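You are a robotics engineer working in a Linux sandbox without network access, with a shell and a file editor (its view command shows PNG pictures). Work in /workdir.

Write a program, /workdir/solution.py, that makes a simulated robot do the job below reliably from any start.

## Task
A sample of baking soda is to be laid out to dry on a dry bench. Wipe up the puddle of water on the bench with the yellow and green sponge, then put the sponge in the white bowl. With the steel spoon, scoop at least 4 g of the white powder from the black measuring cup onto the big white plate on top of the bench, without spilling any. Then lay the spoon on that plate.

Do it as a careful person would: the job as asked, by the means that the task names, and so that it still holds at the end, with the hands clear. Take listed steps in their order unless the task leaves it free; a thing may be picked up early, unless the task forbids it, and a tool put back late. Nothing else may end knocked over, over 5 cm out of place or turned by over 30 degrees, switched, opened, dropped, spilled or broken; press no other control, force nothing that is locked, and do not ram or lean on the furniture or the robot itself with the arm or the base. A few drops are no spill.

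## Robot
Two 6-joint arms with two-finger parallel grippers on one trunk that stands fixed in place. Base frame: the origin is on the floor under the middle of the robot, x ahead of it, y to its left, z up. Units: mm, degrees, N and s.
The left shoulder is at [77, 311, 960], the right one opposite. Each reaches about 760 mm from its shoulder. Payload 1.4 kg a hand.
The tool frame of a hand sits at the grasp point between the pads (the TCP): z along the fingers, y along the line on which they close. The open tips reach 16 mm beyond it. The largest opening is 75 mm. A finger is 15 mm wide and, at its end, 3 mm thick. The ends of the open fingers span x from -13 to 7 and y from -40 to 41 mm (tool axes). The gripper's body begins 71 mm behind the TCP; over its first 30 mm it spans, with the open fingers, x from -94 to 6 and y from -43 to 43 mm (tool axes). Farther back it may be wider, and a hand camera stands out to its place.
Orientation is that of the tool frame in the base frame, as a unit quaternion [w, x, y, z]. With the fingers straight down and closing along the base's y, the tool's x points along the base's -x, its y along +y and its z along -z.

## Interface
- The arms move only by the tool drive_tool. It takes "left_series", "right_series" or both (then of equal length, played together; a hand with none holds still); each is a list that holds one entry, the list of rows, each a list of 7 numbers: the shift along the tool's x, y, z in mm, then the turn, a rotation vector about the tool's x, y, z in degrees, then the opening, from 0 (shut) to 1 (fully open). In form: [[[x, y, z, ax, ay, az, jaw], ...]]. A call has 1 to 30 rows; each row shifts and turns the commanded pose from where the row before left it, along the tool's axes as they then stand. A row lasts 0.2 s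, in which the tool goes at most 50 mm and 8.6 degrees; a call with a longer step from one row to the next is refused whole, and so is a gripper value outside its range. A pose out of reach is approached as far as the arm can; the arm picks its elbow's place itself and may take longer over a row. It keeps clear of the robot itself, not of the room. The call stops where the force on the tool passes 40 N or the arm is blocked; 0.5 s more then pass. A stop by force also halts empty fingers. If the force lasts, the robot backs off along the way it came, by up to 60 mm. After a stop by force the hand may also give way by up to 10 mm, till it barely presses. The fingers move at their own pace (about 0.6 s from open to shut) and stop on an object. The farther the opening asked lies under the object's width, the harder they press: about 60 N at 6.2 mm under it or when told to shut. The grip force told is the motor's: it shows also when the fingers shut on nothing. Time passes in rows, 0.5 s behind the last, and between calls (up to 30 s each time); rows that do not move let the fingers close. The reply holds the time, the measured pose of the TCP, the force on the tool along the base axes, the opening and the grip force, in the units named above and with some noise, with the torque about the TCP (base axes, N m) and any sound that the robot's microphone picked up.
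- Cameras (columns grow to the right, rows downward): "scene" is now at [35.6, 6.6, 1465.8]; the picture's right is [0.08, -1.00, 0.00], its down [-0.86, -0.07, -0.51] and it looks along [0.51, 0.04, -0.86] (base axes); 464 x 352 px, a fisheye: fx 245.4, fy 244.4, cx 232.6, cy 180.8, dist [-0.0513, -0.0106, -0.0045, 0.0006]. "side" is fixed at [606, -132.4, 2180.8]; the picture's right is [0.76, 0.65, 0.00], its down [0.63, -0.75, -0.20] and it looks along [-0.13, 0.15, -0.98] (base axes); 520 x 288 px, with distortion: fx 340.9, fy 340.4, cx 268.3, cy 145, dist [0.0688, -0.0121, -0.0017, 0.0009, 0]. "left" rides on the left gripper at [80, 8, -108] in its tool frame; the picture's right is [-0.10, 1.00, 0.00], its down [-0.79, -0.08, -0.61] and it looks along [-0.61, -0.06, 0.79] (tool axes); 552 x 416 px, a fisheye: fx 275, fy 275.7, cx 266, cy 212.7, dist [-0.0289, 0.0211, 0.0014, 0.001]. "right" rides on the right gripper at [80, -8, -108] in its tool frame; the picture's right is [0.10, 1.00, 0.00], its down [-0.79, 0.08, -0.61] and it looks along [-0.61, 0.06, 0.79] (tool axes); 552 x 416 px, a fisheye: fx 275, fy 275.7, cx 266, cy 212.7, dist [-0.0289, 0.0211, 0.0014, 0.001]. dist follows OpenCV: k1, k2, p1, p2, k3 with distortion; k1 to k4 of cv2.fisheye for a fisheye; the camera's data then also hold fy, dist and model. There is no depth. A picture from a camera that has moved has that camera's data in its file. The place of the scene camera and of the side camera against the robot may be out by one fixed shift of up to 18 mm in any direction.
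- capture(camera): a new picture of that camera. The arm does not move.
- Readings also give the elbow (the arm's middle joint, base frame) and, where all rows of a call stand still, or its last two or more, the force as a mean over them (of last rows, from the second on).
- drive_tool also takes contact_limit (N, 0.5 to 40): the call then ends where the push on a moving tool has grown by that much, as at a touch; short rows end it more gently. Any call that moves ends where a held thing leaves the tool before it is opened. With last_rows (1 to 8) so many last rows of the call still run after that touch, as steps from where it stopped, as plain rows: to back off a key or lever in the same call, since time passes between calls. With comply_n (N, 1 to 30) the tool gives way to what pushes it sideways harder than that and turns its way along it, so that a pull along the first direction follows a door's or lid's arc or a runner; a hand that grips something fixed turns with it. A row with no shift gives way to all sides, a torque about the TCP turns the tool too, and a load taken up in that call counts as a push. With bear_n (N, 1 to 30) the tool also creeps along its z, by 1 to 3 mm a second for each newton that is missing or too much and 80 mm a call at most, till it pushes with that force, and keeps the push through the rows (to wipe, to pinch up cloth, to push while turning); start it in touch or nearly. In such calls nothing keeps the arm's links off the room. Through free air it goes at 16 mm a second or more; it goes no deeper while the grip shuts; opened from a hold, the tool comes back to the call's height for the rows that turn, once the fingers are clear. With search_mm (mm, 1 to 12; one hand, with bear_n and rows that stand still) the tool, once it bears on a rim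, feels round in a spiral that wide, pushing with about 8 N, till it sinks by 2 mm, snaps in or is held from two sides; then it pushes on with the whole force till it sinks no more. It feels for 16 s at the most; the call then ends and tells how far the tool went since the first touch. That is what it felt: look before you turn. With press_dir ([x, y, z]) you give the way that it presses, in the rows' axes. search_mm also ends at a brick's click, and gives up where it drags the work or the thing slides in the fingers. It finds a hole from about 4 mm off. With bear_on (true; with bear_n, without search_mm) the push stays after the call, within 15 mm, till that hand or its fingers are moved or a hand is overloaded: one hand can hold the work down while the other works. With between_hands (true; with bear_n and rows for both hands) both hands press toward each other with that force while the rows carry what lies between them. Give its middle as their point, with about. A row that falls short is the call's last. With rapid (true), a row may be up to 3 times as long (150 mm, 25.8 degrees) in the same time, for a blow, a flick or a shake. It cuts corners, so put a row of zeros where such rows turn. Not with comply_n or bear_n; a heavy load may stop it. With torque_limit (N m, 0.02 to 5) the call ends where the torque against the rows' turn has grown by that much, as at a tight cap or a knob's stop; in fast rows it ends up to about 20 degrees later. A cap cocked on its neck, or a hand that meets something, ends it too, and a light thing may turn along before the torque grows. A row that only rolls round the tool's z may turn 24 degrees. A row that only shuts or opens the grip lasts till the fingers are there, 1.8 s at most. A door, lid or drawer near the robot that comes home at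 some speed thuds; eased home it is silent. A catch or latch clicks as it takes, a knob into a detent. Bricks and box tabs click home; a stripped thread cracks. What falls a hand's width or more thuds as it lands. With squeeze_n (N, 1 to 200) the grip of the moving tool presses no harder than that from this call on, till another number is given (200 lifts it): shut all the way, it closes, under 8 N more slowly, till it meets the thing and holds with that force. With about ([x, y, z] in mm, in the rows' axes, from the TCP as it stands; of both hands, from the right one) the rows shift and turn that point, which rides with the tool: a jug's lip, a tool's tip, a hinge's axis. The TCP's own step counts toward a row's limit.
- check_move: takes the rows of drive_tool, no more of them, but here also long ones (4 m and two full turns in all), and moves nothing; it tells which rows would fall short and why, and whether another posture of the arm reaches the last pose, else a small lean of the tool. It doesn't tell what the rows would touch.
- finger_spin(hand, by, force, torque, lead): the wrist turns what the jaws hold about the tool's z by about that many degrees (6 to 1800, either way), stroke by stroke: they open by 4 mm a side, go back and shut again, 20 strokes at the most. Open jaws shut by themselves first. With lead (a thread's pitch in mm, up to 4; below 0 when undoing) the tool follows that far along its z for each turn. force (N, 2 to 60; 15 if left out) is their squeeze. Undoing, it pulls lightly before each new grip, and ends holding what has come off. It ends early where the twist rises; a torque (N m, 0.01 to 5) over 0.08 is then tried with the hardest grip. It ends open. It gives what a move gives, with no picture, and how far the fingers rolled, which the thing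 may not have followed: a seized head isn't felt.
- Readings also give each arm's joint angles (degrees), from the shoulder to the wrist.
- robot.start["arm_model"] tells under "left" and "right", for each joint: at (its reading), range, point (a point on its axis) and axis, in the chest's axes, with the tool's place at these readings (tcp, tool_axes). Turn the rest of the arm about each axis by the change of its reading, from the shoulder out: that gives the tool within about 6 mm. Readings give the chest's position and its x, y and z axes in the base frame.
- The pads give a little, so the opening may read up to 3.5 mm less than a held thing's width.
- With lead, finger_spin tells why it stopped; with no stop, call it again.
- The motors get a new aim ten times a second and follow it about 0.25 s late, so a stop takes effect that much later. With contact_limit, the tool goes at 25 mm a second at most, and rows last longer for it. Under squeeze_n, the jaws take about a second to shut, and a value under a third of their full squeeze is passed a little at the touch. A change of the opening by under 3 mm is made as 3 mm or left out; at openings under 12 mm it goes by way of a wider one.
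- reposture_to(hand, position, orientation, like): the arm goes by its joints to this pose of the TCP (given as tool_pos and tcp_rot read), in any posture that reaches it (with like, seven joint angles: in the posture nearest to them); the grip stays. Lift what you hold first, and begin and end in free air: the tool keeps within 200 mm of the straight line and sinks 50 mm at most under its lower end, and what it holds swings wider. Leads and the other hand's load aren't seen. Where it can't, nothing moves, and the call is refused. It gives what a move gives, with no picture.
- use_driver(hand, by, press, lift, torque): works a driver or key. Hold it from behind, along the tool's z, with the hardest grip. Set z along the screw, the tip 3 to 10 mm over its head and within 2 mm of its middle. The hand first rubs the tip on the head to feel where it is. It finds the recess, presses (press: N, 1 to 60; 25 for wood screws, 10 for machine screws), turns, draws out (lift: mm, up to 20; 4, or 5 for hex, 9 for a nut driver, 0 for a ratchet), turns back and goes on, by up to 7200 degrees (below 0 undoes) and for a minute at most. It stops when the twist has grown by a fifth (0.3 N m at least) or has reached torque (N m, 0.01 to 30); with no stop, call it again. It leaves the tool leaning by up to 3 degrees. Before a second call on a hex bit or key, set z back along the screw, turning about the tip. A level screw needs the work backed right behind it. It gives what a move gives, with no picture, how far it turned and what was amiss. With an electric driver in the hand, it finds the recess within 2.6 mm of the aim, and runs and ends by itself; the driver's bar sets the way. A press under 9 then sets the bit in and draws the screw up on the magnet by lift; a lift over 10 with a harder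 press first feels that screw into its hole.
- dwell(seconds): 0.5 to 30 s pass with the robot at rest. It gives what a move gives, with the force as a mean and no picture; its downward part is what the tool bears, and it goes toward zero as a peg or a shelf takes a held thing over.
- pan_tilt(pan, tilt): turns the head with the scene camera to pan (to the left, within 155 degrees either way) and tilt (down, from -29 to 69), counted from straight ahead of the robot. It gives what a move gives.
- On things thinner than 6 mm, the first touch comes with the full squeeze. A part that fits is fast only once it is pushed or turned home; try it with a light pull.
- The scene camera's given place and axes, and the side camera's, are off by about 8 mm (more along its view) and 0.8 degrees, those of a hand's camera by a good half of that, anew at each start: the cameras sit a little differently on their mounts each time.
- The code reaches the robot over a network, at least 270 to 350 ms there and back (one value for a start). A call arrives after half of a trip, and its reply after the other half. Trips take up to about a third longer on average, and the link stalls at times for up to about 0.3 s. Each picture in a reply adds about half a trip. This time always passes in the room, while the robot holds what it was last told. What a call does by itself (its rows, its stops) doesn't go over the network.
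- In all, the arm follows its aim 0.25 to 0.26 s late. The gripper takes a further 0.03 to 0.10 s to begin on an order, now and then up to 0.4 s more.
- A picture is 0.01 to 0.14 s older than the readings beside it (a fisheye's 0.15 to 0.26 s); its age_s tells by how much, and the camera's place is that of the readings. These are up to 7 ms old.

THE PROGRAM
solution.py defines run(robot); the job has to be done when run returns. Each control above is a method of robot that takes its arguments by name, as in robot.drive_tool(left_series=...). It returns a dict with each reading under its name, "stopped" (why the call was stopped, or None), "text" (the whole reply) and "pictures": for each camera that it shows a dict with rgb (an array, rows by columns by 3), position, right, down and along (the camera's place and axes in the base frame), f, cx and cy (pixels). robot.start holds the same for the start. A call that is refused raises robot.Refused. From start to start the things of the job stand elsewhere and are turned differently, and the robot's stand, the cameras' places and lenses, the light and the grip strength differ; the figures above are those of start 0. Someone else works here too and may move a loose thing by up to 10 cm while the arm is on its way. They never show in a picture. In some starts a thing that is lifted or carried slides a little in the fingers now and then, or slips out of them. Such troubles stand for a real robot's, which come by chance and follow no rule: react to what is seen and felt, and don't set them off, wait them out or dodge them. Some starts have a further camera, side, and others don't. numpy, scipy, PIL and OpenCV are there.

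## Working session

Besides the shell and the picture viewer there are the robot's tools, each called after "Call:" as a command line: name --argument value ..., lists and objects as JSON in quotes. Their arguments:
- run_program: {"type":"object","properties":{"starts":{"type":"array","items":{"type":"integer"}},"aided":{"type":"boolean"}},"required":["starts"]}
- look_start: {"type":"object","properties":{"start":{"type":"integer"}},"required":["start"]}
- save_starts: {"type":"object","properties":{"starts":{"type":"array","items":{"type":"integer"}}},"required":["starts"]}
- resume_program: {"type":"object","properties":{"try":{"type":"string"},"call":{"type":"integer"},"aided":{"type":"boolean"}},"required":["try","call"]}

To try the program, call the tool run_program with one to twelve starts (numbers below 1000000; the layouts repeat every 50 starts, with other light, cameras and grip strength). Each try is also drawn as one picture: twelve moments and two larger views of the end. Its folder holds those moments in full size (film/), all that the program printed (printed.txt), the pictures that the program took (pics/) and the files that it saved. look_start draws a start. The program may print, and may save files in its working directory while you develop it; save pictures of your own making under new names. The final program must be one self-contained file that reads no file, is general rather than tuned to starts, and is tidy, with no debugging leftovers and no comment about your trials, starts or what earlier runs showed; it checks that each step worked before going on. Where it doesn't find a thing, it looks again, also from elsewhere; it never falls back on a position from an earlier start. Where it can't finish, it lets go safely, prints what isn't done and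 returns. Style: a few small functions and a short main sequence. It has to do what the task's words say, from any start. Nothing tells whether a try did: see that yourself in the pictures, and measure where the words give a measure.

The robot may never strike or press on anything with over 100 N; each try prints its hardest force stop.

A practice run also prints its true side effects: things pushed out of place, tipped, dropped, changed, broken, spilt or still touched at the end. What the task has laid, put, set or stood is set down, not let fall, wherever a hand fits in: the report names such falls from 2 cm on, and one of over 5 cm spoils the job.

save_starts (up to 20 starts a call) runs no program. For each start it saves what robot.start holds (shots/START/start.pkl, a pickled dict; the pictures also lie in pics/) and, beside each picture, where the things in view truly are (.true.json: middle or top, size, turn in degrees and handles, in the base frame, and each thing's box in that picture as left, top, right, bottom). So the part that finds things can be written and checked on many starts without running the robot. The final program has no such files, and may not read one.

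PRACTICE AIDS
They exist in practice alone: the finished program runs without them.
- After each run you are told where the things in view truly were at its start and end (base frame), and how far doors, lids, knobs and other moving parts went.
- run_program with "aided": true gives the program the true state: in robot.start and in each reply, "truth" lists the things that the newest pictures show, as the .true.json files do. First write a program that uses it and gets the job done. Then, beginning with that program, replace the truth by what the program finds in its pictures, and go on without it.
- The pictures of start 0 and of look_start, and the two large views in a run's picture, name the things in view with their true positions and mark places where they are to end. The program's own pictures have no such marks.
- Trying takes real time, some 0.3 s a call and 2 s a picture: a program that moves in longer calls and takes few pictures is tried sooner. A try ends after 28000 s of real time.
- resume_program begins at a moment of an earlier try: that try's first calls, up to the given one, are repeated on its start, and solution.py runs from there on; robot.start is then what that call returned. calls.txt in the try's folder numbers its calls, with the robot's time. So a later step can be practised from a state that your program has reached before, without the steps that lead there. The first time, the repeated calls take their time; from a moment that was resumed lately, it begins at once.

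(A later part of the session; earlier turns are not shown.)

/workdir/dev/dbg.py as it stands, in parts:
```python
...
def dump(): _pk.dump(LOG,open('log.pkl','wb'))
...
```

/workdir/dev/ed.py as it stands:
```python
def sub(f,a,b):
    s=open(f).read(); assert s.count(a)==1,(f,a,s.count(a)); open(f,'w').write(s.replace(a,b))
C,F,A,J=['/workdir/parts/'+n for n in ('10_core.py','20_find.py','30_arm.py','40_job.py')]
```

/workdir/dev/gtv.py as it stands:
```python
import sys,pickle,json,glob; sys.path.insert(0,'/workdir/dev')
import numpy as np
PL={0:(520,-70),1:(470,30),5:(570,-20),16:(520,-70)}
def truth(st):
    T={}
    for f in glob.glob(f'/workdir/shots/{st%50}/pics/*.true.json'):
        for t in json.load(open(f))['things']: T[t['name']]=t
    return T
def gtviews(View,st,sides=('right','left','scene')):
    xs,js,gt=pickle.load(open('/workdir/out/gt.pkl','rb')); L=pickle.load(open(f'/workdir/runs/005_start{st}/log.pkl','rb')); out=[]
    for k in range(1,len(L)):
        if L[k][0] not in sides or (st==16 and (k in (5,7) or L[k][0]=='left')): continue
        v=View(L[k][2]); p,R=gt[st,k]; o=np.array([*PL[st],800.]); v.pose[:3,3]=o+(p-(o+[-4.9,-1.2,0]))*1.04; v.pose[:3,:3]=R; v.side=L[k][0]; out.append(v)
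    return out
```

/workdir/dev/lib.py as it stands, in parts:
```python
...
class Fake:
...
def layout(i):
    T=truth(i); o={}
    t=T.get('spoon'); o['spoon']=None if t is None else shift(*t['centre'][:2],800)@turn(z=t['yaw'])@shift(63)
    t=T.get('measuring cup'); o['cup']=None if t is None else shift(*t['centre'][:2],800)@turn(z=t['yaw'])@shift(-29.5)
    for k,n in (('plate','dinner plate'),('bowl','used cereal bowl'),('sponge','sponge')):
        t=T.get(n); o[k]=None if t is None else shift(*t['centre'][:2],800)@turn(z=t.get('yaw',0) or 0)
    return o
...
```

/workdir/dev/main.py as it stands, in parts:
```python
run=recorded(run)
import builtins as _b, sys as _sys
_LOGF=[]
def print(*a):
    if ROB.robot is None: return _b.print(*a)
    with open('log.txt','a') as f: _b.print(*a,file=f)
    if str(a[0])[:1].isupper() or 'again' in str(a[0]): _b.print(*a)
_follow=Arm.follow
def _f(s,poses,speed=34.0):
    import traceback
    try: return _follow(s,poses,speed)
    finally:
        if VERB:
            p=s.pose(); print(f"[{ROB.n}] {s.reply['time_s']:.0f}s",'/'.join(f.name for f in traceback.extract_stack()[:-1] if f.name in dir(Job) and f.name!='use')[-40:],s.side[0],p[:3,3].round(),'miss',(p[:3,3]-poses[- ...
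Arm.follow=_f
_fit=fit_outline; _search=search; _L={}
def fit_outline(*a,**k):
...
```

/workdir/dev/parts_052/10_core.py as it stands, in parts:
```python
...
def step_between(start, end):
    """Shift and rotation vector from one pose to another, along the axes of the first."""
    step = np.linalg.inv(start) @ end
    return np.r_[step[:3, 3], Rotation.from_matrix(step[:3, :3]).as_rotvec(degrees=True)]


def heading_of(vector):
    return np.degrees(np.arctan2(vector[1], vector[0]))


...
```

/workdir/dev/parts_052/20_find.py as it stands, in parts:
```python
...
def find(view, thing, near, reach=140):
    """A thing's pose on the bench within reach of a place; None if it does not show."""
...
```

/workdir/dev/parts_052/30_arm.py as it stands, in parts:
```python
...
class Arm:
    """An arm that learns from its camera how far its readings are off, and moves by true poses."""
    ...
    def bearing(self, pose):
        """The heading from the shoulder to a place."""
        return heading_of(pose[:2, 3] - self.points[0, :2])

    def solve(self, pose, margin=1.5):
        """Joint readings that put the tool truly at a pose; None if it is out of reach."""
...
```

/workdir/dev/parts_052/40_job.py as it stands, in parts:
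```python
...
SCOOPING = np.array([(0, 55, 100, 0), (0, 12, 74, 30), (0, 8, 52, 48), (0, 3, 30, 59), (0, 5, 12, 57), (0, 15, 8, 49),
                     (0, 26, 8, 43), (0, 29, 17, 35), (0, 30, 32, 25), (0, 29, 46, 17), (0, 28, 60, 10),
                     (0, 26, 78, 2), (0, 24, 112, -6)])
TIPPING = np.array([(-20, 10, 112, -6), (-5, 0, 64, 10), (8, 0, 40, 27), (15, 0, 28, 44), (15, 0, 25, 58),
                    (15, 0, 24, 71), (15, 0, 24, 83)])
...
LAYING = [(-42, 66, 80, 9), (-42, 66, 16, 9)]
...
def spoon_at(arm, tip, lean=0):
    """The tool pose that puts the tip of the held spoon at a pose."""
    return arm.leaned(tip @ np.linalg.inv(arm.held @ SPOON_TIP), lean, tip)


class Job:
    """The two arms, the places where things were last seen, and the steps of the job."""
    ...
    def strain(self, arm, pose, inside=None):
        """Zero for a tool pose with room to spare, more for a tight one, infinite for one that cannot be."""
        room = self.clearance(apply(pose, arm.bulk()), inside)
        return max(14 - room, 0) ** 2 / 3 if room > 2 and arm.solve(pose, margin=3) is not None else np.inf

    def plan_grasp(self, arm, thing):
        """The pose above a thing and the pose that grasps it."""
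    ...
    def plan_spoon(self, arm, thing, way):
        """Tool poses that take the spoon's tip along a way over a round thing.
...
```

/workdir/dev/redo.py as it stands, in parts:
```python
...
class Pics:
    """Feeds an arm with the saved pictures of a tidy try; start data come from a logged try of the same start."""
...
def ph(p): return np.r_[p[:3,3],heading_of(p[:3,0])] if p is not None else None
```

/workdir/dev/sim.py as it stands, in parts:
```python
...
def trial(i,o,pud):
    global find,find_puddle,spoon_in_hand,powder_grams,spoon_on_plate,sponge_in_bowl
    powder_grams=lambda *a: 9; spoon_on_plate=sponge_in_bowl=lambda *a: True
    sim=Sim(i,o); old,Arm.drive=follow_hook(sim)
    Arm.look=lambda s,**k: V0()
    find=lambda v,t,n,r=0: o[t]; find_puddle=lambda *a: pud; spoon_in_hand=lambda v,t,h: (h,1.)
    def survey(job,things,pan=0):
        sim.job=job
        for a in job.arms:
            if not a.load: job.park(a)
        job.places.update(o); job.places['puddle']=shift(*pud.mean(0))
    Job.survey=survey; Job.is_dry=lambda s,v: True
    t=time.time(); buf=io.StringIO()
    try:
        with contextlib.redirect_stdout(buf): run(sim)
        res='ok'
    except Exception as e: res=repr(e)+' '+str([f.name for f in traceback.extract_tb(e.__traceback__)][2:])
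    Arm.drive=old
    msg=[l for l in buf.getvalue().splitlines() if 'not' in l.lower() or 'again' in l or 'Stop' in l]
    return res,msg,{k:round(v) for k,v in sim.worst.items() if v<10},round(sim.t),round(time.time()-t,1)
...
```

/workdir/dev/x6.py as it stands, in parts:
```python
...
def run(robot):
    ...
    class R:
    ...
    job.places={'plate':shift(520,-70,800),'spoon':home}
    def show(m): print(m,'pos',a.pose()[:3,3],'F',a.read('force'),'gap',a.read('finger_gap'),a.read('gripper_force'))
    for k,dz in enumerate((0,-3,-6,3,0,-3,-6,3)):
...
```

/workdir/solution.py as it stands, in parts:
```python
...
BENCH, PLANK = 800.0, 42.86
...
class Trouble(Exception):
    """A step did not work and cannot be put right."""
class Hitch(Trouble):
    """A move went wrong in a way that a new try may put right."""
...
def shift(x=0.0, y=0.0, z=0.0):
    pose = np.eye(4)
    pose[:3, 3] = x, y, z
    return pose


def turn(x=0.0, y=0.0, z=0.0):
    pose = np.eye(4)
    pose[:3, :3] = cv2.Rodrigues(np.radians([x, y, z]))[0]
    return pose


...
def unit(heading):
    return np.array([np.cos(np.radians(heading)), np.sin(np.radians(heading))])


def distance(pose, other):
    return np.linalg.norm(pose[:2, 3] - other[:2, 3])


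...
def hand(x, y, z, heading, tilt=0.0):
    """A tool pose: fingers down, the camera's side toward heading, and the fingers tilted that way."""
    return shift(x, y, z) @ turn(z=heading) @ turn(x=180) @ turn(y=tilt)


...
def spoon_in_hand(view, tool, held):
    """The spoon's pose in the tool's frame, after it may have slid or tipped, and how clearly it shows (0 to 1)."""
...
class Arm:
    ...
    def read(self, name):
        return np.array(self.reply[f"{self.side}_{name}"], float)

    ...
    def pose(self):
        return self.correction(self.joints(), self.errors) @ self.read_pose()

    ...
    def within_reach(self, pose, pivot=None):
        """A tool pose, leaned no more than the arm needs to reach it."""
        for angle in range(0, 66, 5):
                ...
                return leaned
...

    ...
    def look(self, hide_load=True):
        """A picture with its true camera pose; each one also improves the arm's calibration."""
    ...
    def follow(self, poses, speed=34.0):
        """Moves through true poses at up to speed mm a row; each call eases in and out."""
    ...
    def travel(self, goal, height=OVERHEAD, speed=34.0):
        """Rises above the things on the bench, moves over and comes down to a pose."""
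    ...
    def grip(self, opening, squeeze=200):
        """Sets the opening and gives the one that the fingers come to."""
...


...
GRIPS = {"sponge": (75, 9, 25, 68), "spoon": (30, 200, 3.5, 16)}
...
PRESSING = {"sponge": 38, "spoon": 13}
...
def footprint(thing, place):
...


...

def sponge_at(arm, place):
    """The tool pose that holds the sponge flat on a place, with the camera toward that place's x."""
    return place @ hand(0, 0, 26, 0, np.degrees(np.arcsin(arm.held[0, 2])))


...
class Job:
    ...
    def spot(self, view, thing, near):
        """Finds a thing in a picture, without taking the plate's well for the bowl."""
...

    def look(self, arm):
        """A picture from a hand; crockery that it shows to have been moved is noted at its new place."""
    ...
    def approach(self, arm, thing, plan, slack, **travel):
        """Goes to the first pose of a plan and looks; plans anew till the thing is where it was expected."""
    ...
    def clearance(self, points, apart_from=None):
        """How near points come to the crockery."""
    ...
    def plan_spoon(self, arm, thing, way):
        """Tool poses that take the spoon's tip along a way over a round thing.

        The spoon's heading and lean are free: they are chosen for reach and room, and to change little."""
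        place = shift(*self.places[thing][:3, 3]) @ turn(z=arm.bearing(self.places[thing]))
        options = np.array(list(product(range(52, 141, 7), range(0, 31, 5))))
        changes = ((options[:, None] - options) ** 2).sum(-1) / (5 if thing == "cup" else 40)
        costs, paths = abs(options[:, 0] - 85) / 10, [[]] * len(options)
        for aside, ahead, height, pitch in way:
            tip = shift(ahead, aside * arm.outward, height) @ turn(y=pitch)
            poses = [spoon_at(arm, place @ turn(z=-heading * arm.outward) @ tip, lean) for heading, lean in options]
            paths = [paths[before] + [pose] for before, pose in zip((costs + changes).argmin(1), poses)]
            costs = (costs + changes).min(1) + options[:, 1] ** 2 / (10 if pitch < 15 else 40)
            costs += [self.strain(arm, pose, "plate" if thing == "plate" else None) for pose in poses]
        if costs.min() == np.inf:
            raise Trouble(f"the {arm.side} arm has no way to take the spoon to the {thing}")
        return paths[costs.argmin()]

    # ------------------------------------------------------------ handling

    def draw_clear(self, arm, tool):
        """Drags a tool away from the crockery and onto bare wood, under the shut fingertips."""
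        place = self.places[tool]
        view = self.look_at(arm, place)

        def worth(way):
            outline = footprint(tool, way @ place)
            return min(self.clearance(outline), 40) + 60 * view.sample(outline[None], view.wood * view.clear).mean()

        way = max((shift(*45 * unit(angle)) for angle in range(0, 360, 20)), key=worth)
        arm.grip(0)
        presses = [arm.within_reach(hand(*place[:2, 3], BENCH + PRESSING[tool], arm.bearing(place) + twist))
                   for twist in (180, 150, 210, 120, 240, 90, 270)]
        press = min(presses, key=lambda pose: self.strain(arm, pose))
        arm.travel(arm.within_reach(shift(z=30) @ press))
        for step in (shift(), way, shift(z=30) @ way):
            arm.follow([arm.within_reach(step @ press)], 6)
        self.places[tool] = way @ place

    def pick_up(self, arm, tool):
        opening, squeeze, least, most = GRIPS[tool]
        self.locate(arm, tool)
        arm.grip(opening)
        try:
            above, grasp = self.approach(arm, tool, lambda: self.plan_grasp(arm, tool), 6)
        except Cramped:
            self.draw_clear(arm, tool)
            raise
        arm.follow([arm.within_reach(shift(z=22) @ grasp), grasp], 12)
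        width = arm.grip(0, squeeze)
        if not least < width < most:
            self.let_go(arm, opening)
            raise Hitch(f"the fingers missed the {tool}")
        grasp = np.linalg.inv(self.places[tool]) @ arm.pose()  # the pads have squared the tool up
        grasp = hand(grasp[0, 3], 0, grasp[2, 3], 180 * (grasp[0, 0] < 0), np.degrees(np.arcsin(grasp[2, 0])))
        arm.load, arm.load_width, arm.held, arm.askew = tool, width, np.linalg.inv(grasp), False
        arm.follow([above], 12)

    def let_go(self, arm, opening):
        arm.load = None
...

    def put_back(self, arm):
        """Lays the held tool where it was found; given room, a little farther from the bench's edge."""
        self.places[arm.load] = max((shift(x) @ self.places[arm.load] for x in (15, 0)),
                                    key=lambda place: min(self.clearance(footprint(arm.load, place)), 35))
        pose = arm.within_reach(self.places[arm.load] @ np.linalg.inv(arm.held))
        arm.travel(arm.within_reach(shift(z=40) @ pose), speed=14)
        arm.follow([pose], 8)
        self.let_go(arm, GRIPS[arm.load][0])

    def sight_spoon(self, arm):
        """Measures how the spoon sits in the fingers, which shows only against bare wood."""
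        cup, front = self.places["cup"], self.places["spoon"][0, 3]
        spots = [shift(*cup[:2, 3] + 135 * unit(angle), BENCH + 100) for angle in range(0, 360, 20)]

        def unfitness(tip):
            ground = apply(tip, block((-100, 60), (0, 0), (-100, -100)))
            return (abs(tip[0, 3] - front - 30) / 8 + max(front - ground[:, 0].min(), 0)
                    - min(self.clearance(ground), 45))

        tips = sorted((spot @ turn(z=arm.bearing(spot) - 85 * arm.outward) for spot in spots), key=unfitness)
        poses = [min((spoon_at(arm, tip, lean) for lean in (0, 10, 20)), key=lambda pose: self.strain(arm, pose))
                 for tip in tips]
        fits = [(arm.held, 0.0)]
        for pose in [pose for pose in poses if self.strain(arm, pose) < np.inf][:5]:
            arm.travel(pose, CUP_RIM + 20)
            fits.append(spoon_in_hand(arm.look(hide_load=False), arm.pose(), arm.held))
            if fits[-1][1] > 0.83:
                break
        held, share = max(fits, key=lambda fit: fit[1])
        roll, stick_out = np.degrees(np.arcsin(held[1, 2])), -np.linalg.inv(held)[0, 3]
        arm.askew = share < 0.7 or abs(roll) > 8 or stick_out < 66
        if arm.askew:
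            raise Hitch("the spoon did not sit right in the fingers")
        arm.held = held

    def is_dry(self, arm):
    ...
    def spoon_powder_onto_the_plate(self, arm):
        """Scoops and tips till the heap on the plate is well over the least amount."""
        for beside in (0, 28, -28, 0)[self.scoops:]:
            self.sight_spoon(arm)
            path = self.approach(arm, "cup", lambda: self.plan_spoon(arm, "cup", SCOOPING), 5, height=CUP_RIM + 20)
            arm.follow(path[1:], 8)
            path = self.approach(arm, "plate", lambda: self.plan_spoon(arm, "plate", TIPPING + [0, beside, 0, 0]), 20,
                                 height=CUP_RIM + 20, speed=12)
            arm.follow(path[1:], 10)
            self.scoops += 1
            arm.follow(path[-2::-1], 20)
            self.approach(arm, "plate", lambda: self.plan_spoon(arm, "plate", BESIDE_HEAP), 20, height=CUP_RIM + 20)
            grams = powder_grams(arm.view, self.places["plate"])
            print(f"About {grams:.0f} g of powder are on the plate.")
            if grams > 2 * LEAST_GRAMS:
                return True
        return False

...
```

Call:
resume_program --try "053_start1014" --call 101

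```text
start 1014: the program ran to its end; ended at 623 s after 194 calls; force stops 0; side effects: none; picture: runs/055_start1014/film.png
truly, at the start (base frame, mm): sponge middle [491.0, 254.0, 816.0]; used cereal bowl middle [670.0, 130.0, 834.0], turned -90.0 degrees; spoon middle [330.0, -150.0, 809.0], turned -90.0 degrees; measuring cup middle [500.0, -333.0, 828.0], turned -148.0 degrees; dinner plate middle [520.0, -70.0, 812.0], turned -90.0 degrees; cutlery basket middle [446.0, 746.0, 833.0], turned 0.0 degrees; left bench drawer middle [490.0, 132.0, 674.0], slid to 0.0 (shut 0.0, open 420.0)
truly, at the end (base frame, mm): sponge middle [676.0, 127.0, 841.0]; used cereal bowl middle [670.0, 130.0, 834.0], turned -90.0 degrees; spoon middle [340.0, -52.0, 809.0], turned -92.0 degrees; measuring cup middle [500.0, -333.0, 828.0], turned -148.0 degrees; dinner plate middle [520.0, -70.0, 812.0], turned -90.0 degrees; left bench drawer middle [490.0, 132.0, 674.0], slid to 0.0 (shut 0.0, open 420.0); cutlery basket middle [446.0, 746.0, 833.0], turned 0.0 degrees
truly, parts that move: left bench drawer slides from 0 (shut) to 420 (open) mm: 0 at the start, 0 to 0 on the way, 0 at the end; right bench drawer slides from 0 (shut) to 420 (open) mm: 0 at the start, 0 to 0 on the way, 0 at the end; spray bottle trigger turns from 0 (shut) to 20 (open) degrees: -0 at the start, -0 to -0 on the way, -0 at the end; kitchen scale tare button slides from 0 (shut) to 2 (open) mm: -0 at the start, -0 to -0 on the way, -0 at the end
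 gap 29.7 0.1
  touch 824.3 pos [342.7 -34.  823. ] F [-3.4 -4.2  0.4] gap 29.7 0.0
  touch 821.3 pos [343.1 -33.3 821.7] F [0.6 0.7 0.2] gap 29.7 0.0
  touch 818.3 pos [342.8 -33.5 819.2] F [-2.  -2.9  0.6] gap 29.7 0.0
  touch 815.3 pos [342.5 -33.6 818.2] F [-2.3 -3.1  2.2] gap 29.7 0.1
  touch 812.3 pos [342.9 -33.8 818. ] F [-0.2  1.4  4.5] gap 29.7 0.1
  touch 809.3 pos [343.  -33.7 817.7] F [1.2 2.1 4.5] gap 29.7 0.0
dz -3 want [343.6 -32.9 815.3] pos [347.5 -31.3 818.6] F [2.3 5.8 4.6] gap 29.7 0.1
  shut pos [343.1 -31.5 818.3] F [2.  4.5 4.1] gap 8.0 60.2
  up pos [341.6 -33.9 856. ] F [ 0.1  0.7 -1.4] gap 8.0 60.5
  inhand 0.93 roll 12.2 [ 3.3  6.4 -6.2 12.2  1.4  2.7] [-1.5  0.7 -1.7  0.7 -1.7 -3.7 -4.7]
dz -6 want [349.7 -37.  812.3] pos [350.  -37.  817.4] F [0.2 0.6 3.5] gap 29.8 0.0
  shut pos [348.8 -37.3 817.3] F [0.9 2.6 3.6] gap 7.7 59.5
  up pos [350.9 -37.1 860.9] F [ 0.9  1.5 -1.5] gap 7.6 59.7
  inhand 0.96 roll -13.4 [ -1.3  -5.5  -3.4 -13.5   2.3  -3. ] [-1.5  0.7 -1.8  0.5 -1.7 -3.8 -5. ]
dz 3 want [341.7 -32.3 821.3] pos [341.7 -32.2 822.2] F [-1.  -0.5  1.5] gap 29.5 0.1
  shut pos [341.  -33.2 820.5] F [0.3 1.3 2. ] gap 7.8 60.0
  up pos [341.2 -32.2 861.4] F [ 3.4  4.1 -1.5] gap 7.8 60.2
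  hitch the spoon slipped out of the fingers
dz 0 want [332.6  -9.3 817.7] pos [329.9  -9.6 818.4] F [ 0.3 -0.5  2. ] gap 30.0 0.0
  shut pos [329.6  -9.6 818.1] F [-0.5 -0.2  2.2] gap 7.3 60.3
  up pos [331.2  -8.4 861.9] F [ 1.   1.6 -1.8] gap 7.3 60.0
  inhand 0.69 roll 10.3 [-3.2  5.3 -2.3 10.3  1.8  2.1] [-1.6  0.7 -1.7  0.4 -1.7 -4.  -4.6]
dz -3 want [348.6 -34.9 815.3] pos [349.2 -34.2 817.3] F [0.2 2.4 2.7] gap 30.2 0.0
  shut pos [349.1 -34.4 817.2] F [-0.7  0.7  2.6] gap 7.6 59.9
  up pos [349.9 -34.8 860. ] F [ 0.3  0.2 -1.8] gap 7.6 60.0
  inhand 0.93 roll -12.7 [ -1.3  -5.6  -3.5 -12.7   2.5  -3.1] [-1.6  0.7 -1.7  0.4 -1.7 -4.  -4.5]
dz -6 want [336.8 -34.4 812.3] pos [335.7 -35.  816.9] F [-1.5 -1.5  2.4] gap 29.5 0.1
  shut pos [334.4 -35.  816.9] F [-0.2  0.5  3.2] gap 7.6 60.6
  up pos [336.1 -35.  861.3] F [ 3.2  3.9 -1.7] gap 7.6 59.8
  inhand 0.73 roll 7.2 [-1.5  4.1 -1.2  7.2  0.   1.8] [-1.6  0.7 -1.6  0.3 -1.7 -3.9 -4.5]
dz 3 want [344.  -32.6 821.3] pos [342.5 -29.4 822. ] F [-0.4 -0.9  2.2] gap 30.5 0.0
  shut pos [341.4 -30.3 820. ] F [-0.1 -2.1  1.1] gap 7.7 59.8
  up pos [343.  -32.1 862.7] F [ 2.5  2.2 -0.7] gap 7.6 59.9
  inhand 0.99 roll 14.4 [ 1.8  7.  -5.3 14.5  1.1  2.6] [-1.6  0.6 -1.7  0.4 -1.7 -3.9 -4.8]
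```

```bash
cd /workdir && python3 - <<'E'
s=open('dev/x6.py').read()
head=s[:s.index("    def show(m)")]
open('dev/x6head.py','w').write(head)
open('dev/x7.py','w').write(head+'''    def roll():
        h,sh=spoon_in_hand(a.look(hide_load=False),a.pose(),a.held)
        return f"{np.degrees(np.arcsin(h[1,2])):5.1f} ({sh:.2f}) gap {a.read('finger_gap')}"
    far=shift(312,-288,800)@turn(z=-91)
    V=[dict(),dict(slow=6),dict(tilt=30),dict(tilt=10),dict(al=-100),dict(slow=6),dict(sq=25,then=far),dict(tilt=30,then=far),dict(tilt=20,then=far),dict(tilt=30)]
    for v in V:
        msg=str({k:x for k,x in v.items() if k!='then'})
        try:
            a.grip(30)
            def plan():
                t=v.get('tilt',20); g=job.places['spoon']@hand(v.get('al',-80),0,17+t/15,0,t)
                return a.within_reach(shift(z=48)@g),a.within_reach(g)
            above,grasp=job.approach(a,'spoon',plan,6)
            a.follow([a.within_reach(shift(z=22)@grasp),grasp],12)
            g=np.linalg.inv(job.places['spoon'])@a.pose(); msg+=f" y {job.places['spoon'][1,3]:.0f} at {g[:3,3]} troll {np.degrees(np.arcsin(g[2,1])):.1f}"
            if 'slow' in v: a.grip(0,v['slow']); a.grip(0,v['slow'])
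            w=a.grip(0,v.get('sq',200))
            g=hand(g[0,3],0,g[2,3],0,np.degrees(np.arcsin(g[2,0])))
            a.load,a.load_width,a.held,a.askew='spoon',w,np.linalg.inv(g),False
            msg+=' | shut '+roll()
            a.follow([above],12); msg+=' | up '+roll()
            a.follow([a.within_reach(shift(-20,0,20)@above)],20); msg+=' | on '+roll()
        except Hitch as e: msg+=f' hitch {e}'
        print(msg)
        if a.load:
            to=v.get('then',home); pose=a.within_reach(to@np.linalg.inv(a.held)); a.askew=True
            a.travel(a.within_reach(shift(z=40)@pose),speed=14); a.follow([pose],8); job.let_go(a,30); job.places['spoon']=to
''')
E
cat parts/[1-4]*.py dev/x7.py > solution.py && python3 -m py_compile solution.py
```

```text
(no output)
```

Call:
resume_program --try "053_start1014" --call 101

```text
start 1014: the program ran to its end; ended at 702 s after 237 calls; force stops 0; side effects: none; picture: runs/056_start1014/film.png
truly, at the start (base frame, mm): sponge middle [491.0, 254.0, 816.0]; used cereal bowl middle [670.0, 130.0, 834.0], turned -90.0 degrees; spoon middle [330.0, -150.0, 809.0], turned -90.0 degrees; measuring cup middle [500.0, -333.0, 828.0], turned -148.0 degrees; dinner plate middle [520.0, -70.0, 812.0], turned -90.0 degrees; cutlery basket middle [446.0, 746.0, 833.0], turned 0.0 degrees; left bench drawer middle [490.0, 132.0, 674.0], slid to 0.0 (shut 0.0, open 420.0)
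truly, at the end (base frame, mm): sponge middle [676.0, 127.0, 841.0]; used cereal bowl middle [670.0, 130.0, 834.0], turned -90.0 degrees; spoon middle [344.0, -54.0, 809.0], turned -94.0 degrees; measuring cup middle [500.0, -333.0, 828.0], turned -148.0 degrees; dinner plate middle [520.0, -70.0, 812.0], turned -90.0 degrees; left bench drawer middle [490.0, 132.0, 674.0], slid to 0.0 (shut 0.0, open 420.0); cutlery basket middle [446.0, 746.0, 833.0], turned 0.0 degrees
truly, parts that move: left bench drawer slides from 0 (shut) to 420 (open) mm: 0 at the start, 0 to 0 on the way, 0 at the end; right bench drawer slides from 0 (shut) to 420 (open) mm: 0 at the start, 0 to 0 on the way, 0 at the end
{} y -114 at [-79.1   0.2  19.7] troll 0.2 | shut  16.4 (0.97) gap 7.7 | up  13.2 (1.00) gap 7.7 | on  15.7 (0.99) gap 7.7
{'slow': 6} y -115 at [-79.    0.5  19.8] troll 0.1 | shut -13.2 (0.97) gap 7.6 | up -14.8 (0.96) gap 7.6 | on -14.1 (0.97) gap 7.6
{'tilt': 30} y -110 at [-79.3   0.9  20.7] troll -6.0 | shut  -2.8 (0.99) gap 7.7 | up  -0.2 (1.00) gap 7.7 | on  -0.0 (0.79) gap 7.7
{'tilt': 10} y -112 at [-80.5   1.   19.7] troll -0.1 | shut  -3.5 (0.98) gap 8.0 hitch the spoon slipped out of the fingers
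{'al': -100} y -104 at [-97.6  -0.6  18.7] troll -3.0 | shut  -1.3 (0.98) gap 9.4 | up  -0.3 (0.98) gap 9.4 | on   0.1 (0.95) gap 9.4
{'slow': 6} y -115 at [-79.1   0.8  20.6] troll -0.2 | shut  -0.5 (0.96) gap 8.5 | up  -1.0 (0.99) gap 8.5 | on  -0.0 (0.90) gap 8.5
{'sq': 25} y -112 at [-81.3   0.3  20.9] troll -0.1 | shut  -2.6 (0.99) gap 8.5 | up  -1.5 (0.93) gap 8.5 | on   0.1 (0.73) gap 8.5
{'tilt': 30} y -289 at [-78.4   0.1  18.4] troll 0.0 | shut  -2.2 (0.96) gap 7.7 | up  -1.4 (0.81) gap 7.7 | on  -0.3 (0.49) gap 7.7
{'tilt': 20} y -290 at [-78.8  -1.5  17.5] troll 0.2 | shut   0.1 (0.93) gap 7.6 | up   0.1 (0.78) gap 7.6 | on   0.1 (0.46) gap 7.6
{'tilt': 30} y -287 at [-79.5  -0.8  20.6] troll 0.3 | shut  -0.0 (0.99) gap 7.8 | up  -0.1 (0.99) gap 7.8 | on   2.2 (0.70) gap 7.7
```

```bash
cd /workdir && python3 - <<'E'
head=open('dev/x6head.py').read()
open('dev/x8.py','w').write(head+'''    for t in (20,27,10):
        for al in range(-74,-112,-2):
            try:
                def plan():
                    g=job.places['spoon']@hand(al,0,17+t/15,0,t)
                    return a.within_reach(shift(z=48)@g),a.within_reach(g)
                above,grasp=job.approach(a,'spoon',plan,6)
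                a.follow([a.within_reach(shift(z=22)@grasp),grasp],12)
                g=np.linalg.inv(job.places['spoon'])@a.pose(); msg=f"t{t} {g[0,3]:.0f} {g[1,3]:.1f} {g[2,3]:.0f}"
                w=a.grip(0,200)
                g=hand(g[0,3],0,g[2,3],0,np.degrees(np.arcsin(g[2,0])))
                h,sh=spoon_in_hand(a.look(),a.pose(),np.linalg.inv(g))
                print(msg,f"g{w} r{np.degrees(np.arcsin(h[1,2])):.0f}",'' if sh>.85 else '?')
                a.grip(30)
            except Trouble as e: print('hitch',e)
''')
E
cat parts/[1-4]*.py dev/x8.py > solution.py && python3 -m py_compile solution.py
```

```text
(no output)
```

Call:
resume_program --try "053_start1014" --call 101

```text
start 1014: the program ran to its end; ended at 1351 s after 590 calls; force stops 0; side effects: none; picture: runs/057_start1014/film.png
truly, at the start (base frame, mm): sponge middle [491.0, 254.0, 816.0]; used cereal bowl middle [670.0, 130.0, 834.0], turned -90.0 degrees; spoon middle [330.0, -150.0, 809.0], turned -90.0 degrees; measuring cup middle [500.0, -333.0, 828.0], turned -148.0 degrees; dinner plate middle [520.0, -70.0, 812.0], turned -90.0 degrees; cutlery basket middle [446.0, 746.0, 833.0], turned 0.0 degrees; left bench drawer middle [490.0, 132.0, 674.0], slid to 0.0 (shut 0.0, open 420.0)
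truly, at the end (base frame, mm): sponge middle [676.0, 127.0, 841.0]; used cereal bowl middle [670.0, 130.0, 834.0], turned -90.0 degrees; spoon middle [385.0, -63.0, 809.0], turned -73.0 degrees; measuring cup middle [500.0, -333.0, 828.0], turned -148.0 degrees; dinner plate middle [548.0, -50.0, 812.0], turned -69.0 degrees; left bench drawer middle [490.0, 132.0, 674.0], slid to 0.0 (shut 0.0, open 420.0); toothbrush middle [785.0, 50.0, 808.0], turned -85.0 degrees; cutlery basket middle [446.0, 746.0, 833.0], turned 0.0 degrees
truly, parts that move: left bench drawer slides from 0 (shut) to 420 (open) mm: 0 at the start, 0 to 0 on the way, 0 at the end
t20 -74 0.4 20 g7.3 r13 
t20 -76 -0.6 21 g7.4 r17 
t20 -79 2.4 21 g7.8 r14 
t20 -81 1.5 21 g7.8 r15 
t20 -82 1.1 20 g7.8 r10 
t20 -86 1.8 22 g8.3 r13 
t20 -87 0.9 19 g8.3 r13 
t20 -88 -0.5 21 g8.0 r12 
t20 -92 -0.3 20 g8.5 r11 
t20 -91 1.8 21 g8.7 r-5 
t20 -95 2.6 22 g8.5 r-6 
t20 -98 1.7 22 g8.8 r-4 
t20 -98 1.7 22 g9.0 r-6 
t20 -101 1.6 21 g9.2 r-7 
t20 -102 -1.4 25 g9.5 r-4 
t20 -105 -0.2 24 g9.1 r-5 
t20 -107 2.6 39 g0.0 r-5 
t20 -109 1.4 22 g9.2 r-3 
t20 -110 2.1 22 g0.0 r0 ?
t27 -73 -0.1 38 g0.0 r-15 ?
t27 -76 1.4 39 g0.0 r-19 
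t27 -78 1.0 39 g0.0 r-23 
t27 -81 0.8 41 g0.0 r-23 
t27 -82 1.6 39 g0.0 r-30 
t27 -81 -1.7 30 g7.3 r-1 
t27 -84 2.1 38 g0.0 r-10 
t27 -88 1.0 20 g8.3 r16 
t27 -90 1.1 21 g8.4 r15 
t27 -93 3.0 21 g8.7 r12 
t27 -94 2.6 22 g8.7 r14 
t27 -97 1.3 22 g8.7 r15 
t27 -98 1.1 21 g9.0 r16 
t27 -100 1.4 21 g9.0 r16 
t27 -101 2.1 21 g9.0 r15 
t27 -104 3.0 22 g9.1 r18 
t27 -106 0.6 21 g9.1 r-15 
t27 -110 -0.7 21 g9.4 r-15 
t27 -110 -0.5 19 g9.5 r-14 
t10 -75 0.5 17 g7.3 r-13 
t10 -77 -0.4 17 g7.7 r-0 
t10 -77 0.3 17 g7.7 r-1 
t10 -80 -0.1 20 g7.8 r-4 
t10 -82 0.0 18 g8.3 r-2 
t10 -84 -0.2 19 g8.3 r-1 
t10 -88 0.5 19 g8.5 r-4 
t10 -87 0.6 20 g8.5 r-4 
t10 -89 0.6 21 g8.5 r-1 
t10 -93 -0.2 19 g9.0 r-3 
t10 -94 -1.0 19 g9.0 r-2 
t10 -96 0.3 20 g9.0 r-4 
t10 -97 -1.0 20 g9.2 r-2 
t10 -101 0.3 19 g9.5 r-4 
t10 -103 0.5 20 g9.7 r-4 
t10 -105 1.1 20 g9.7 r-5 
t10 -103 1.3 19 g9.7 r-5 
t10 -108 -2.0 19 g9.9 r-2 
t10 -111 -0.4 19 g9.9 r-4
```

```bash
cd /workdir && cat > dev/t51.py <<'E'
exec(open('/workdir/dev/redo.py').read())
P=Pics('053_start1085','054_start1085'); a=P.arm; J=Job.__new__(Job); J.places={'plate':shift(570,30,800),'cup':shift(521,-217,800)@turn(z=-12),'bowl':shift(686,261,800)}
for n,g in [(2,75),(82,75),(85,75),(89,75),(95,30),(98,30)]:
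    v=P.look(n,g)
    if n>=89:
        s=find(v,'spoon',J.places.get('spoon',shift(383,-27,800))); print(n,ph(s))
        if s is not None: J.places['spoon']=s
above,grasp=J.plan_grasp(a,'spoon'); g2=np.linalg.inv(J.places['spoon'])@grasp; t=np.degrees(np.arcsin(g2[2,0])); print('tilt',t,'twist',heading_of(g2[:2,0]))
a.held=np.linalg.inv(hand(-80,0,g2[2,3],0,t)); a.load='spoon'
v=P.look(111,8,hide_load=False); h,sh=spoon_in_hand(v,a.pose(),a.held); print(sh,step_between(a.held,h)); a.held=h
print(a.errors,a.limits.T)
P.look(115,8); print(a.errors)
pickle.dump((a.errors,a.held,J.places),open('out/s1085.pkl','wb'))
place=shift(*J.places['plate'][:3,3])@turn(z=a.bearing(J.places['plate']))
for aside,ahead,height,pitch in TIPPING:
    tip=shift(ahead,aside*a.outward,height)@turn(y=pitch); print('pitch',pitch)
    for lean in range(0,51,10):
        print('  ',lean,''.join('.' if a.solve(p,3) is None else ('#' if J.strain(a,p,'plate')<np.inf else 'x') for p in (spoon_at(a,place@turn(z=-hd*a.outward)@tip,lean) for hd in range(17,141,7))))
E
python3 dev/t51.py
```

```text
89 [383.6 -29.9 800.  -92.7]
95 [370.9  30.3 800.  -92.3]
98 [373.4  31.7 800.  -92.6]
tilt -25.0 twist -2.91463244952513e-15
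1.0 [ 2.5  1.2  0.2  0.4 -3.5  0.9]
[-0.3 -0.2 -1.3  1.2  1.   0.5 -8.4 -6.9  2.9  3.5  4.8 -0.4  0.   0.1] [[-148.  -88.    2.  -88.    2. -118.]
 [ 173.  118.  175.   88.  178.  118.]]
[-0.3 -0.5 -1.3  1.3  0.9  0.5 -9.5 -6.6  3.1  3.8  5.1 -0.3 -0.   0.1]
pitch -6
   0 ..................
   10 ..................
   20 .......##.........
   30 .......#########..
   40 .......###########
   50 .......###########
pitch 10
   0 ..................
   10 ..................
   20 ..................
   30 ........##########
   40 ........##########
   50 ........##########
pitch 27
   0 ..................
   10 ................##
   20 ............######
   30 .........#########
   40 .........#########
   50 .........#########
pitch 44
   0 ................##
   10 ..............####
   20 ............######
   30 ...........#######
   40 ...........#######
   50 ...........####...
pitch 58
   0 ..............####
   10 .............#####
   20 .............#####
   30 ..................
   40 ..................
   50 ..................
pitch 71
   0 ..............####
   10 ..................
   20 ..................
   30 ..................
   40 ..................
   50 ..................
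pitch 83
   0 ..................
   10 ..................
   20 ..................
   30 ..................
   40 ..................
   50 ..................
```

```bash
cd /workdir && nproc && cat > dev/t52.py <<'E'
exec(open('/workdir/dev/lib.py').read())
from multiprocessing import Pool
def one(k):
    i,tilt=k; a=Arm(Fake(i),'right'); a.errors[3]=2; a.reply=dict(a.reply); a.reply['right_finger_gap']=8
    J=Job.__new__(Job); o=layout(i); J.places={k:o[k] for k in('plate','cup','bowl')}; a.held=np.linalg.inv(hand(-80,0,19,0,tilt)); a.load='spoon'; r=[]
    for thing,way in(('cup',SCOOPING),('plate',TIPPING+[0,28,0,0]),('plate',LAYING)):
        try:
            p=J.plan_spoon(a,thing,way); S=[q@a.held for q in p]
            r.append('%2.0f/%2.0f'%(max(abs(np.degrees(np.arcsin(s[2,1]))) for s in S),np.ptp([heading_of(s[:2,1]*[-1,-1]) for s in S])))
        except Trouble: r.append('  X  ')
    return ' '.join(r)
T=(30,20,10,0,-10,-25); I=(35,29,40,9,14,22,19,8,12)
with Pool(8) as P: R=P.map(one,list(product(I,T)))
print(' '*20,' | '.join(f'{t:^17}' for t in T))
for n,i in enumerate(I): o=layout(i); print(f"{i:2} {o['plate'][0,3]:.0f} {o['plate'][1,3]:3.0f} {o['cup'][0,3]:.0f} {o['cup'][1,3]:.0f} ",' | '.join(R[n*len(T):(n+1)*len(T)]))
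E
OMP_NUM_THREADS=1 OPENBLAS_NUM_THREADS=1 python3 dev/t52.py; cat dev/simmove.py
```

```text
2
                            30         |        20         |        10         |         0         |        -10        |        -25       
35 570  30 520 -216   5/ 0 25/63  0/ 0 |  5/ 7 25/57  4/ 0 |  5/ 0 25/57  9/ 0 |  5/ 0 24/64 14/ 0 |  5/ 0 20/57 15/ 0 |  0/ 0   X    9/ 0
29 570  30 527 -212   5/ 0 25/63  0/ 0 |  5/ 7 25/57  4/ 0 |  5/ 0 25/57  9/ 0 |  5/ 0 24/64 14/ 0 |  5/ 0 20/57 15/ 0 |  0/ 0   X    9/ 0
40 570 -20 539 -260   5/ 0 20/50  0/ 0 |  5/ 7 20/56  0/ 0 |  5/ 7 20/56  4/ 0 |  5/ 7 20/56 10/ 0 |  5/ 7 20/49 10/ 0 |  4/ 0   X    4/ 0
 9 570 -70 488 -276   0/ 0 15/35  0/ 0 |  0/ 0 15/49  0/ 0 |  5/ 0 15/49  0/ 0 |  0/ 0 15/42  5/ 0 |  0/ 0 15/49  5/ 0 |  4/ 0   X    0/ 0
14 520 -70 525 -317   5/ 0 10/35  0/ 0 |  5/ 0 10/35  0/ 0 |  5/ 0  5/28  0/ 0 |  5/ 0  5/28  0/ 0 |  5/ 0  5/28  0/ 0 |  0/ 0   X    0/ 0
22 520 -20 514 -263   5/ 0 15/42  0/ 0 |  5/ 0 10/35  0/ 0 |  5/ 0 10/35  0/ 0 |  5/ 0 10/42  5/ 0 |  5/ 0 10/42  5/ 0 |  4/ 0   X    0/ 0
19 470 -70 331 -314   0/ 0  5/28  0/ 0 |  0/ 0  0/28  0/ 0 |  0/ 0  0/21  0/ 0 |  0/ 0  0/21  0/ 0 |  0/ 0  0/28  0/ 0 |  4/ 0   X    0/ 0
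 8 470 -20 472 -252   0/ 0  5/28  0/ 0 |  0/ 0  5/28  0/ 0 |  0/ 0  5/28  0/ 0 |  0/ 0  5/35  0/ 0 |  0/ 0  0/35  0/ 0 |  4/ 0   X    0/ 0
12 570 -20 570 -235  10/ 0 20/50  0/ 0 | 10/ 7 20/56  0/ 0 | 10/ 7 20/56  4/ 0 | 10/14 20/56 10/ 0 | 10/14 20/49 10/ 0 | 11/ 1   X    5/ 0
exec(open('/workdir/dev/sim.py').read().split("if __name__")[0])
thing=sys.argv[1]; rng=np.random.default_rng(int(sys.argv[3]))
for i in eval(sys.argv[2]):
    o=layout(i); pud=puddle(i,o); J=Job.__new__(Job); edge=o['spoon'][0,3]-60
    for _ in range(50):
        d=rng.uniform(55,95)*unit(rng.uniform(0,360)); p=shift(*d)@o[thing]; J.places={**o,thing:p}
        ok=J.clearance(footprint(thing,p),thing)>2 and all(J.clearance(footprint(t,o[t]))>2 for t in ('spoon','sponge')) and footprint(thing,p)[:,0].min()>edge and footprint(thing,p)[:,0].max()<o['plate'][0,3]+215
        if ok: break
    else: continue
    o[thing]=p; r=trial(i,o,pud); w={k:v for k,v in r[2].items() if v<4}
    if r[1] or w or r[0]!='ok': print(thing,i,d.round(),p[:2,3].round(),r[0],r[1][:1],w,flush=True)
print(thing,'done')
```

```bash
cd /workdir && cat > dev/e.py <<'E'
exec(open('/workdir/dev/ed.py').read())
sub(J,'''        if costs.min() == np.inf:
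            raise Trouble(f"the {arm.side} arm has no way to take the spoon to the {thing}")
''','''        if costs.min() == np.inf:
            arm.askew = True
            raise Hitch(f"the spoon was held so that it could not be taken to the {thing}")
''')
sub(J,'''    def draw_clear(self, arm, tool):
        """Drags a tool away from the crockery and onto bare wood, under the shut fingertips."""
''','''    def bear_on(self, arm, tool, spot, headings, way):
        """Presses on a spot of a tool with the shut fingertips and drags it along a way."""
        arm.grip(0)
        presses = [arm.within_reach(hand(*spot[:2, 3], BENCH + PRESSING[tool], heading)) for heading in headings]
        press = min(presses, key=lambda pose: self.strain(arm, pose))
        arm.travel(arm.within_reach(shift(z=30) @ press))
        for step in (shift(), way, shift(z=30) @ way):
            arm.follow([arm.within_reach(step @ press)], 6)

    def draw_clear(self, arm, tool):
        """Drags a tool away from the crockery and onto bare wood."""
''')
sub(J,'''        arm.grip(0)
        presses = [arm.within_reach(hand(*place[:2, 3], BENCH + PRESSING[tool], arm.bearing(place) + twist))
                   for twist in (180, 150, 210, 120, 240, 90, 270)]
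        press = min(presses, key=lambda pose: self.strain(arm, pose))
        arm.travel(arm.within_reach(shift(z=30) @ press))
        for step in (shift(), way, shift(z=30) @ way):
            arm.follow([arm.within_reach(step @ press)], 6)
        self.places[tool] = way @ place
''','''        self.bear_on(arm, tool, place, arm.bearing(place) + np.array([180, 150, 210, 120, 240, 90, 270]), way)
        self.places[tool] = way @ place

    def level_spoon(self, arm):
        """A spoon that rests tipped to one side twists in the fingers: lets go of it and presses its flat end down."""
        held, share = spoon_in_hand(arm.look(hide_load=False), arm.pose(), arm.held)
        if share > 0.7 and is_rolled(held):
            end = arm.pose() @ arm.held @ shift(-138)
            headings = heading_of(end[:, 0]) + np.array([0, 180, 30, 210, -30, 150])
            self.let_go(arm, GRIPS["spoon"][0])
            self.bear_on(arm, "spoon", end, [each for each in headings if unit(each - arm.bearing(end))[0] < 0], shift())
            raise Hitch("the spoon lay tipped to one side")
''')
sub(J,'''        arm.follow([above], 12)

    def let_go''','''        if tool == "spoon":
            self.level_spoon(arm)
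        arm.follow([above], 12)

    def let_go''')
sub(J,'''        """Lays the held tool where it was found; given room, a little farther from the bench's edge."""
        self.places[arm.load] = max((shift(x) @ self.places[arm.load] for x in (15, 0)),
                                    key=lambda place: min(self.clearance(footprint(arm.load, place)), 35))
        pose = arm.within_reach(self.places[arm.load] @ np.linalg.inv(arm.held))
''','''        """Lays the held tool where it was found or, given room, nearer the arm and farther from the bench's edge."""
        found, grasp = self.places[arm.load], np.linalg.inv(arm.held)

        def worth(place):
            room = min(self.clearance(footprint(arm.load, place)), 35)
            return room - self.strain(arm, place @ grasp) + distance(place, found) / 15

        ways = product((0, 15), np.linspace(0, 0.6, 5) * (arm.points[0, 1] - found[1, 3]))
        self.places[arm.load] = max((shift(*way) @ found for way in ways), key=worth)
        pose = arm.within_reach(self.places[arm.load] @ grasp)
''')
sub(J,'''        roll, stick_out = np.degrees(np.arcsin(held[1, 2])), -np.linalg.inv(held)[0, 3]
        arm.askew = share < 0.7 or abs(roll) > 8 or stick_out < 66
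        if arm.askew:
            raise Hitch("the spoon did not sit right in the fingers")
        arm.held = held
''','''        if share > 0.7:
            arm.held = held
        arm.askew = share <= 0.7 or is_rolled(held) or np.linalg.inv(held)[0, 3] > -66
        if arm.askew:
            raise Hitch("the spoon did not sit right in the fingers")
''')
sub(J,'''            self.sight_spoon(arm)
            path = self.approach(arm, "cup"''','''            self.sight_spoon(arm)
            self.plan_spoon(arm, "plate", TIPPING + [0, beside, 0, 4])  # no scoop without a way to tip it out
            path = self.approach(arm, "cup"''')
sub(J,'''def sponge_at(arm, place):''','''def is_rolled(held):
    """Whether the spoon's handle sits crooked between the pads."""
    return abs(np.degrees(np.arcsin(held[1, 2]))) > 8


def sponge_at(arm, place):''')
E
python3 dev/e.py && awk 'length>120' parts/*.py; sed -i 's/powder_grams=lambda \*a: 9;/globals()["crumbs_on_bench"]=lambda *a: False; powder_grams=lambda *a: 9;/; s/draw_clear=.draw./draw_clear="draw",level_spoon="level",check_for_spill="check"/' dev/sim.py
python3 - <<'E'
head=open('/workdir/dev/x6head.py').read()
open('/workdir/dev/x9.py','w').write(head+'''    import builtins
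    global spoon_in_hand
    sih=spoon_in_hand
    def spoon_in_hand(*k):
        h,sh=sih(*k); print('   roll',round(np.degrees(np.arcsin(h[1,2])),1),round(sh,2),'gap',a.read('finger_gap')); return h,sh
    job.places['cup']=shift(525,-317,800)@turn(z=-148)
    for k,tip in enumerate((14,-14,16,-16,14,-14)):
        for _ in range(4):
            try: job.pick_up(a,'spoon'); break
            except Hitch as e: print('hitch',e,job.places['spoon'][:2,3],round(heading_of(job.places['spoon'][:,0])))
        if not a.load: break
        a.held=a.held@turn(x=tip); a.askew=True
        if k==2: job.places['spoon']=job.places['spoon']@shift(-63)@turn(z=0)@shift(63)
        job.put_back(a); print('put back tipped',tip,job.places['spoon'][:2,3])
''')
E
cat parts/[1-4]*.py dev/x9.py > solution.py && python3 -m py_compile solution.py
```

```text
            self.bear_on(arm, "spoon", end, [each for each in headings if unit(each - arm.bearing(end))[0] < 0], shift())
```

Call:
resume_program --try "053_start1014" --call 101

```text
start 1014: the program crashed; ended at 339 s after 43 calls; force stops 0; side effects: soda spoon was dropped, not set down; spoon was let fall 8 cm into its place; picture: runs/058_start1014/film.png
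truly, at the start (base frame, mm): sponge middle [491.0, 254.0, 816.0]; used cereal bowl middle [670.0, 130.0, 834.0], turned -90.0 degrees; spoon middle [330.0, -150.0, 809.0], turned -90.0 degrees; measuring cup middle [500.0, -333.0, 828.0], turned -148.0 degrees; dinner plate middle [520.0, -70.0, 812.0], turned -90.0 degrees; cutlery basket middle [446.0, 746.0, 833.0], turned 0.0 degrees; left bench drawer middle [490.0, 132.0, 674.0], slid to 0.0 (shut 0.0, open 420.0)
truly, at the end (base frame, mm): sponge middle [676.0, 127.0, 841.0]; used cereal bowl middle [670.0, 130.0, 834.0], turned -90.0 degrees; spoon middle [355.0, -49.0, 809.0], turned -91.0 degrees; measuring cup middle [500.0, -333.0, 828.0], turned -148.0 degrees; dinner plate middle [520.0, -70.0, 812.0], turned -90.0 degrees; left bench drawer middle [490.0, 132.0, 674.0], slid to 0.0 (shut 0.0, open 420.0); cutlery basket middle [446.0, 746.0, 833.0], turned 0.0 degrees
truly, parts that move: left bench drawer slides from 0 (shut) to 420 (open) mm: 0 at the start, 0 to 0 on the way, 0 at the end
   roll 11.6 0.93 gap 7.8
hitch the spoon lay tipped to one side [ 341.3 -112.9] -96
   roll -0.2 0.99 gap 7.8
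Traceback (most recent call last):
  File "solution.py", line 1132, in run
    job.put_back(a); print('put back tipped',tip,job.places['spoon'][:2,3])
    ~~~~~~~~~~~~^^^
  File "solution.py", line 948, in put_back
    arm.travel(arm.within_reach(shift(z=40) @ pose), speed=14)
    ~~~~~~~~~~^^^^^^^^^^^^^^^^^^^^^^^^^^^^^^^^^^^^^^^^^^^^^^^^
  File "solution.py", line 643, in travel
    self.follow([self.raised(pose, height) for pose in way] + [goal], speed)
    ~~~~~~~~~~~^^^^^^^^^^^^^^^^^^^^^^^^^^^^^^^^^^^^^^^^^^^^^^^^^^^^^^^^^^^^^
  File "solution.py", line 630, in follow
    self.drive(aims)
    ~~~~~~~~~~^^^^^^
  File "solution.py", line 596, in drive
    raise Hitch(f"the {lost} slipped out of the fingers")
<run_path>.Hitch: the spoon slipped out of the fingers
```

```bash
cd /workdir && cat > dev/e.py <<'E'
exec(open('/workdir/dev/ed.py').read())
sub(J,'''            headings = heading_of(end[:, 0]) + np.array([0, 180, 30, 210, -30, 150])
            self.let_go(arm, GRIPS["spoon"][0])
            self.bear_on(arm, "spoon", end, [each for each in headings if unit(each - arm.bearing(end))[0] < 0], shift())
''','''            headings = heading_of(end[:, 0]) + np.array([0, 180, 30, 210, -30, 150])
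            self.let_go(arm, GRIPS["spoon"][0])
            self.bear_on(arm, "spoon", end, headings[unit(headings - arm.bearing(end))[0] < 0], shift())
''')
sub('/workdir/dev/x9.py','''        if k==2: job.places['spoon']=job.places['spoon']@shift(-63)@turn(z=0)@shift(63)
        job.put_back(a); print('put back tipped',tip,job.places['spoon'][:2,3])
''','''        try: job.put_back(a); print('put back tipped',tip,job.places['spoon'][:2,3])
        except Hitch as e: print('hitch',e,a.pose()[:3,3],a.reply['stopped'])
''')
sub('/workdir/dev/x9.py','(14,-14,16,-16,14,-14)','(14,-14,16,-16,14,-14,18,-18,0)')
E
python3 dev/e.py && awk 'length>120' parts/*.py; cat parts/[1-4]*.py dev/x9.py > solution.py && python3 -m py_compile solution.py
```

```text
(no output)
```

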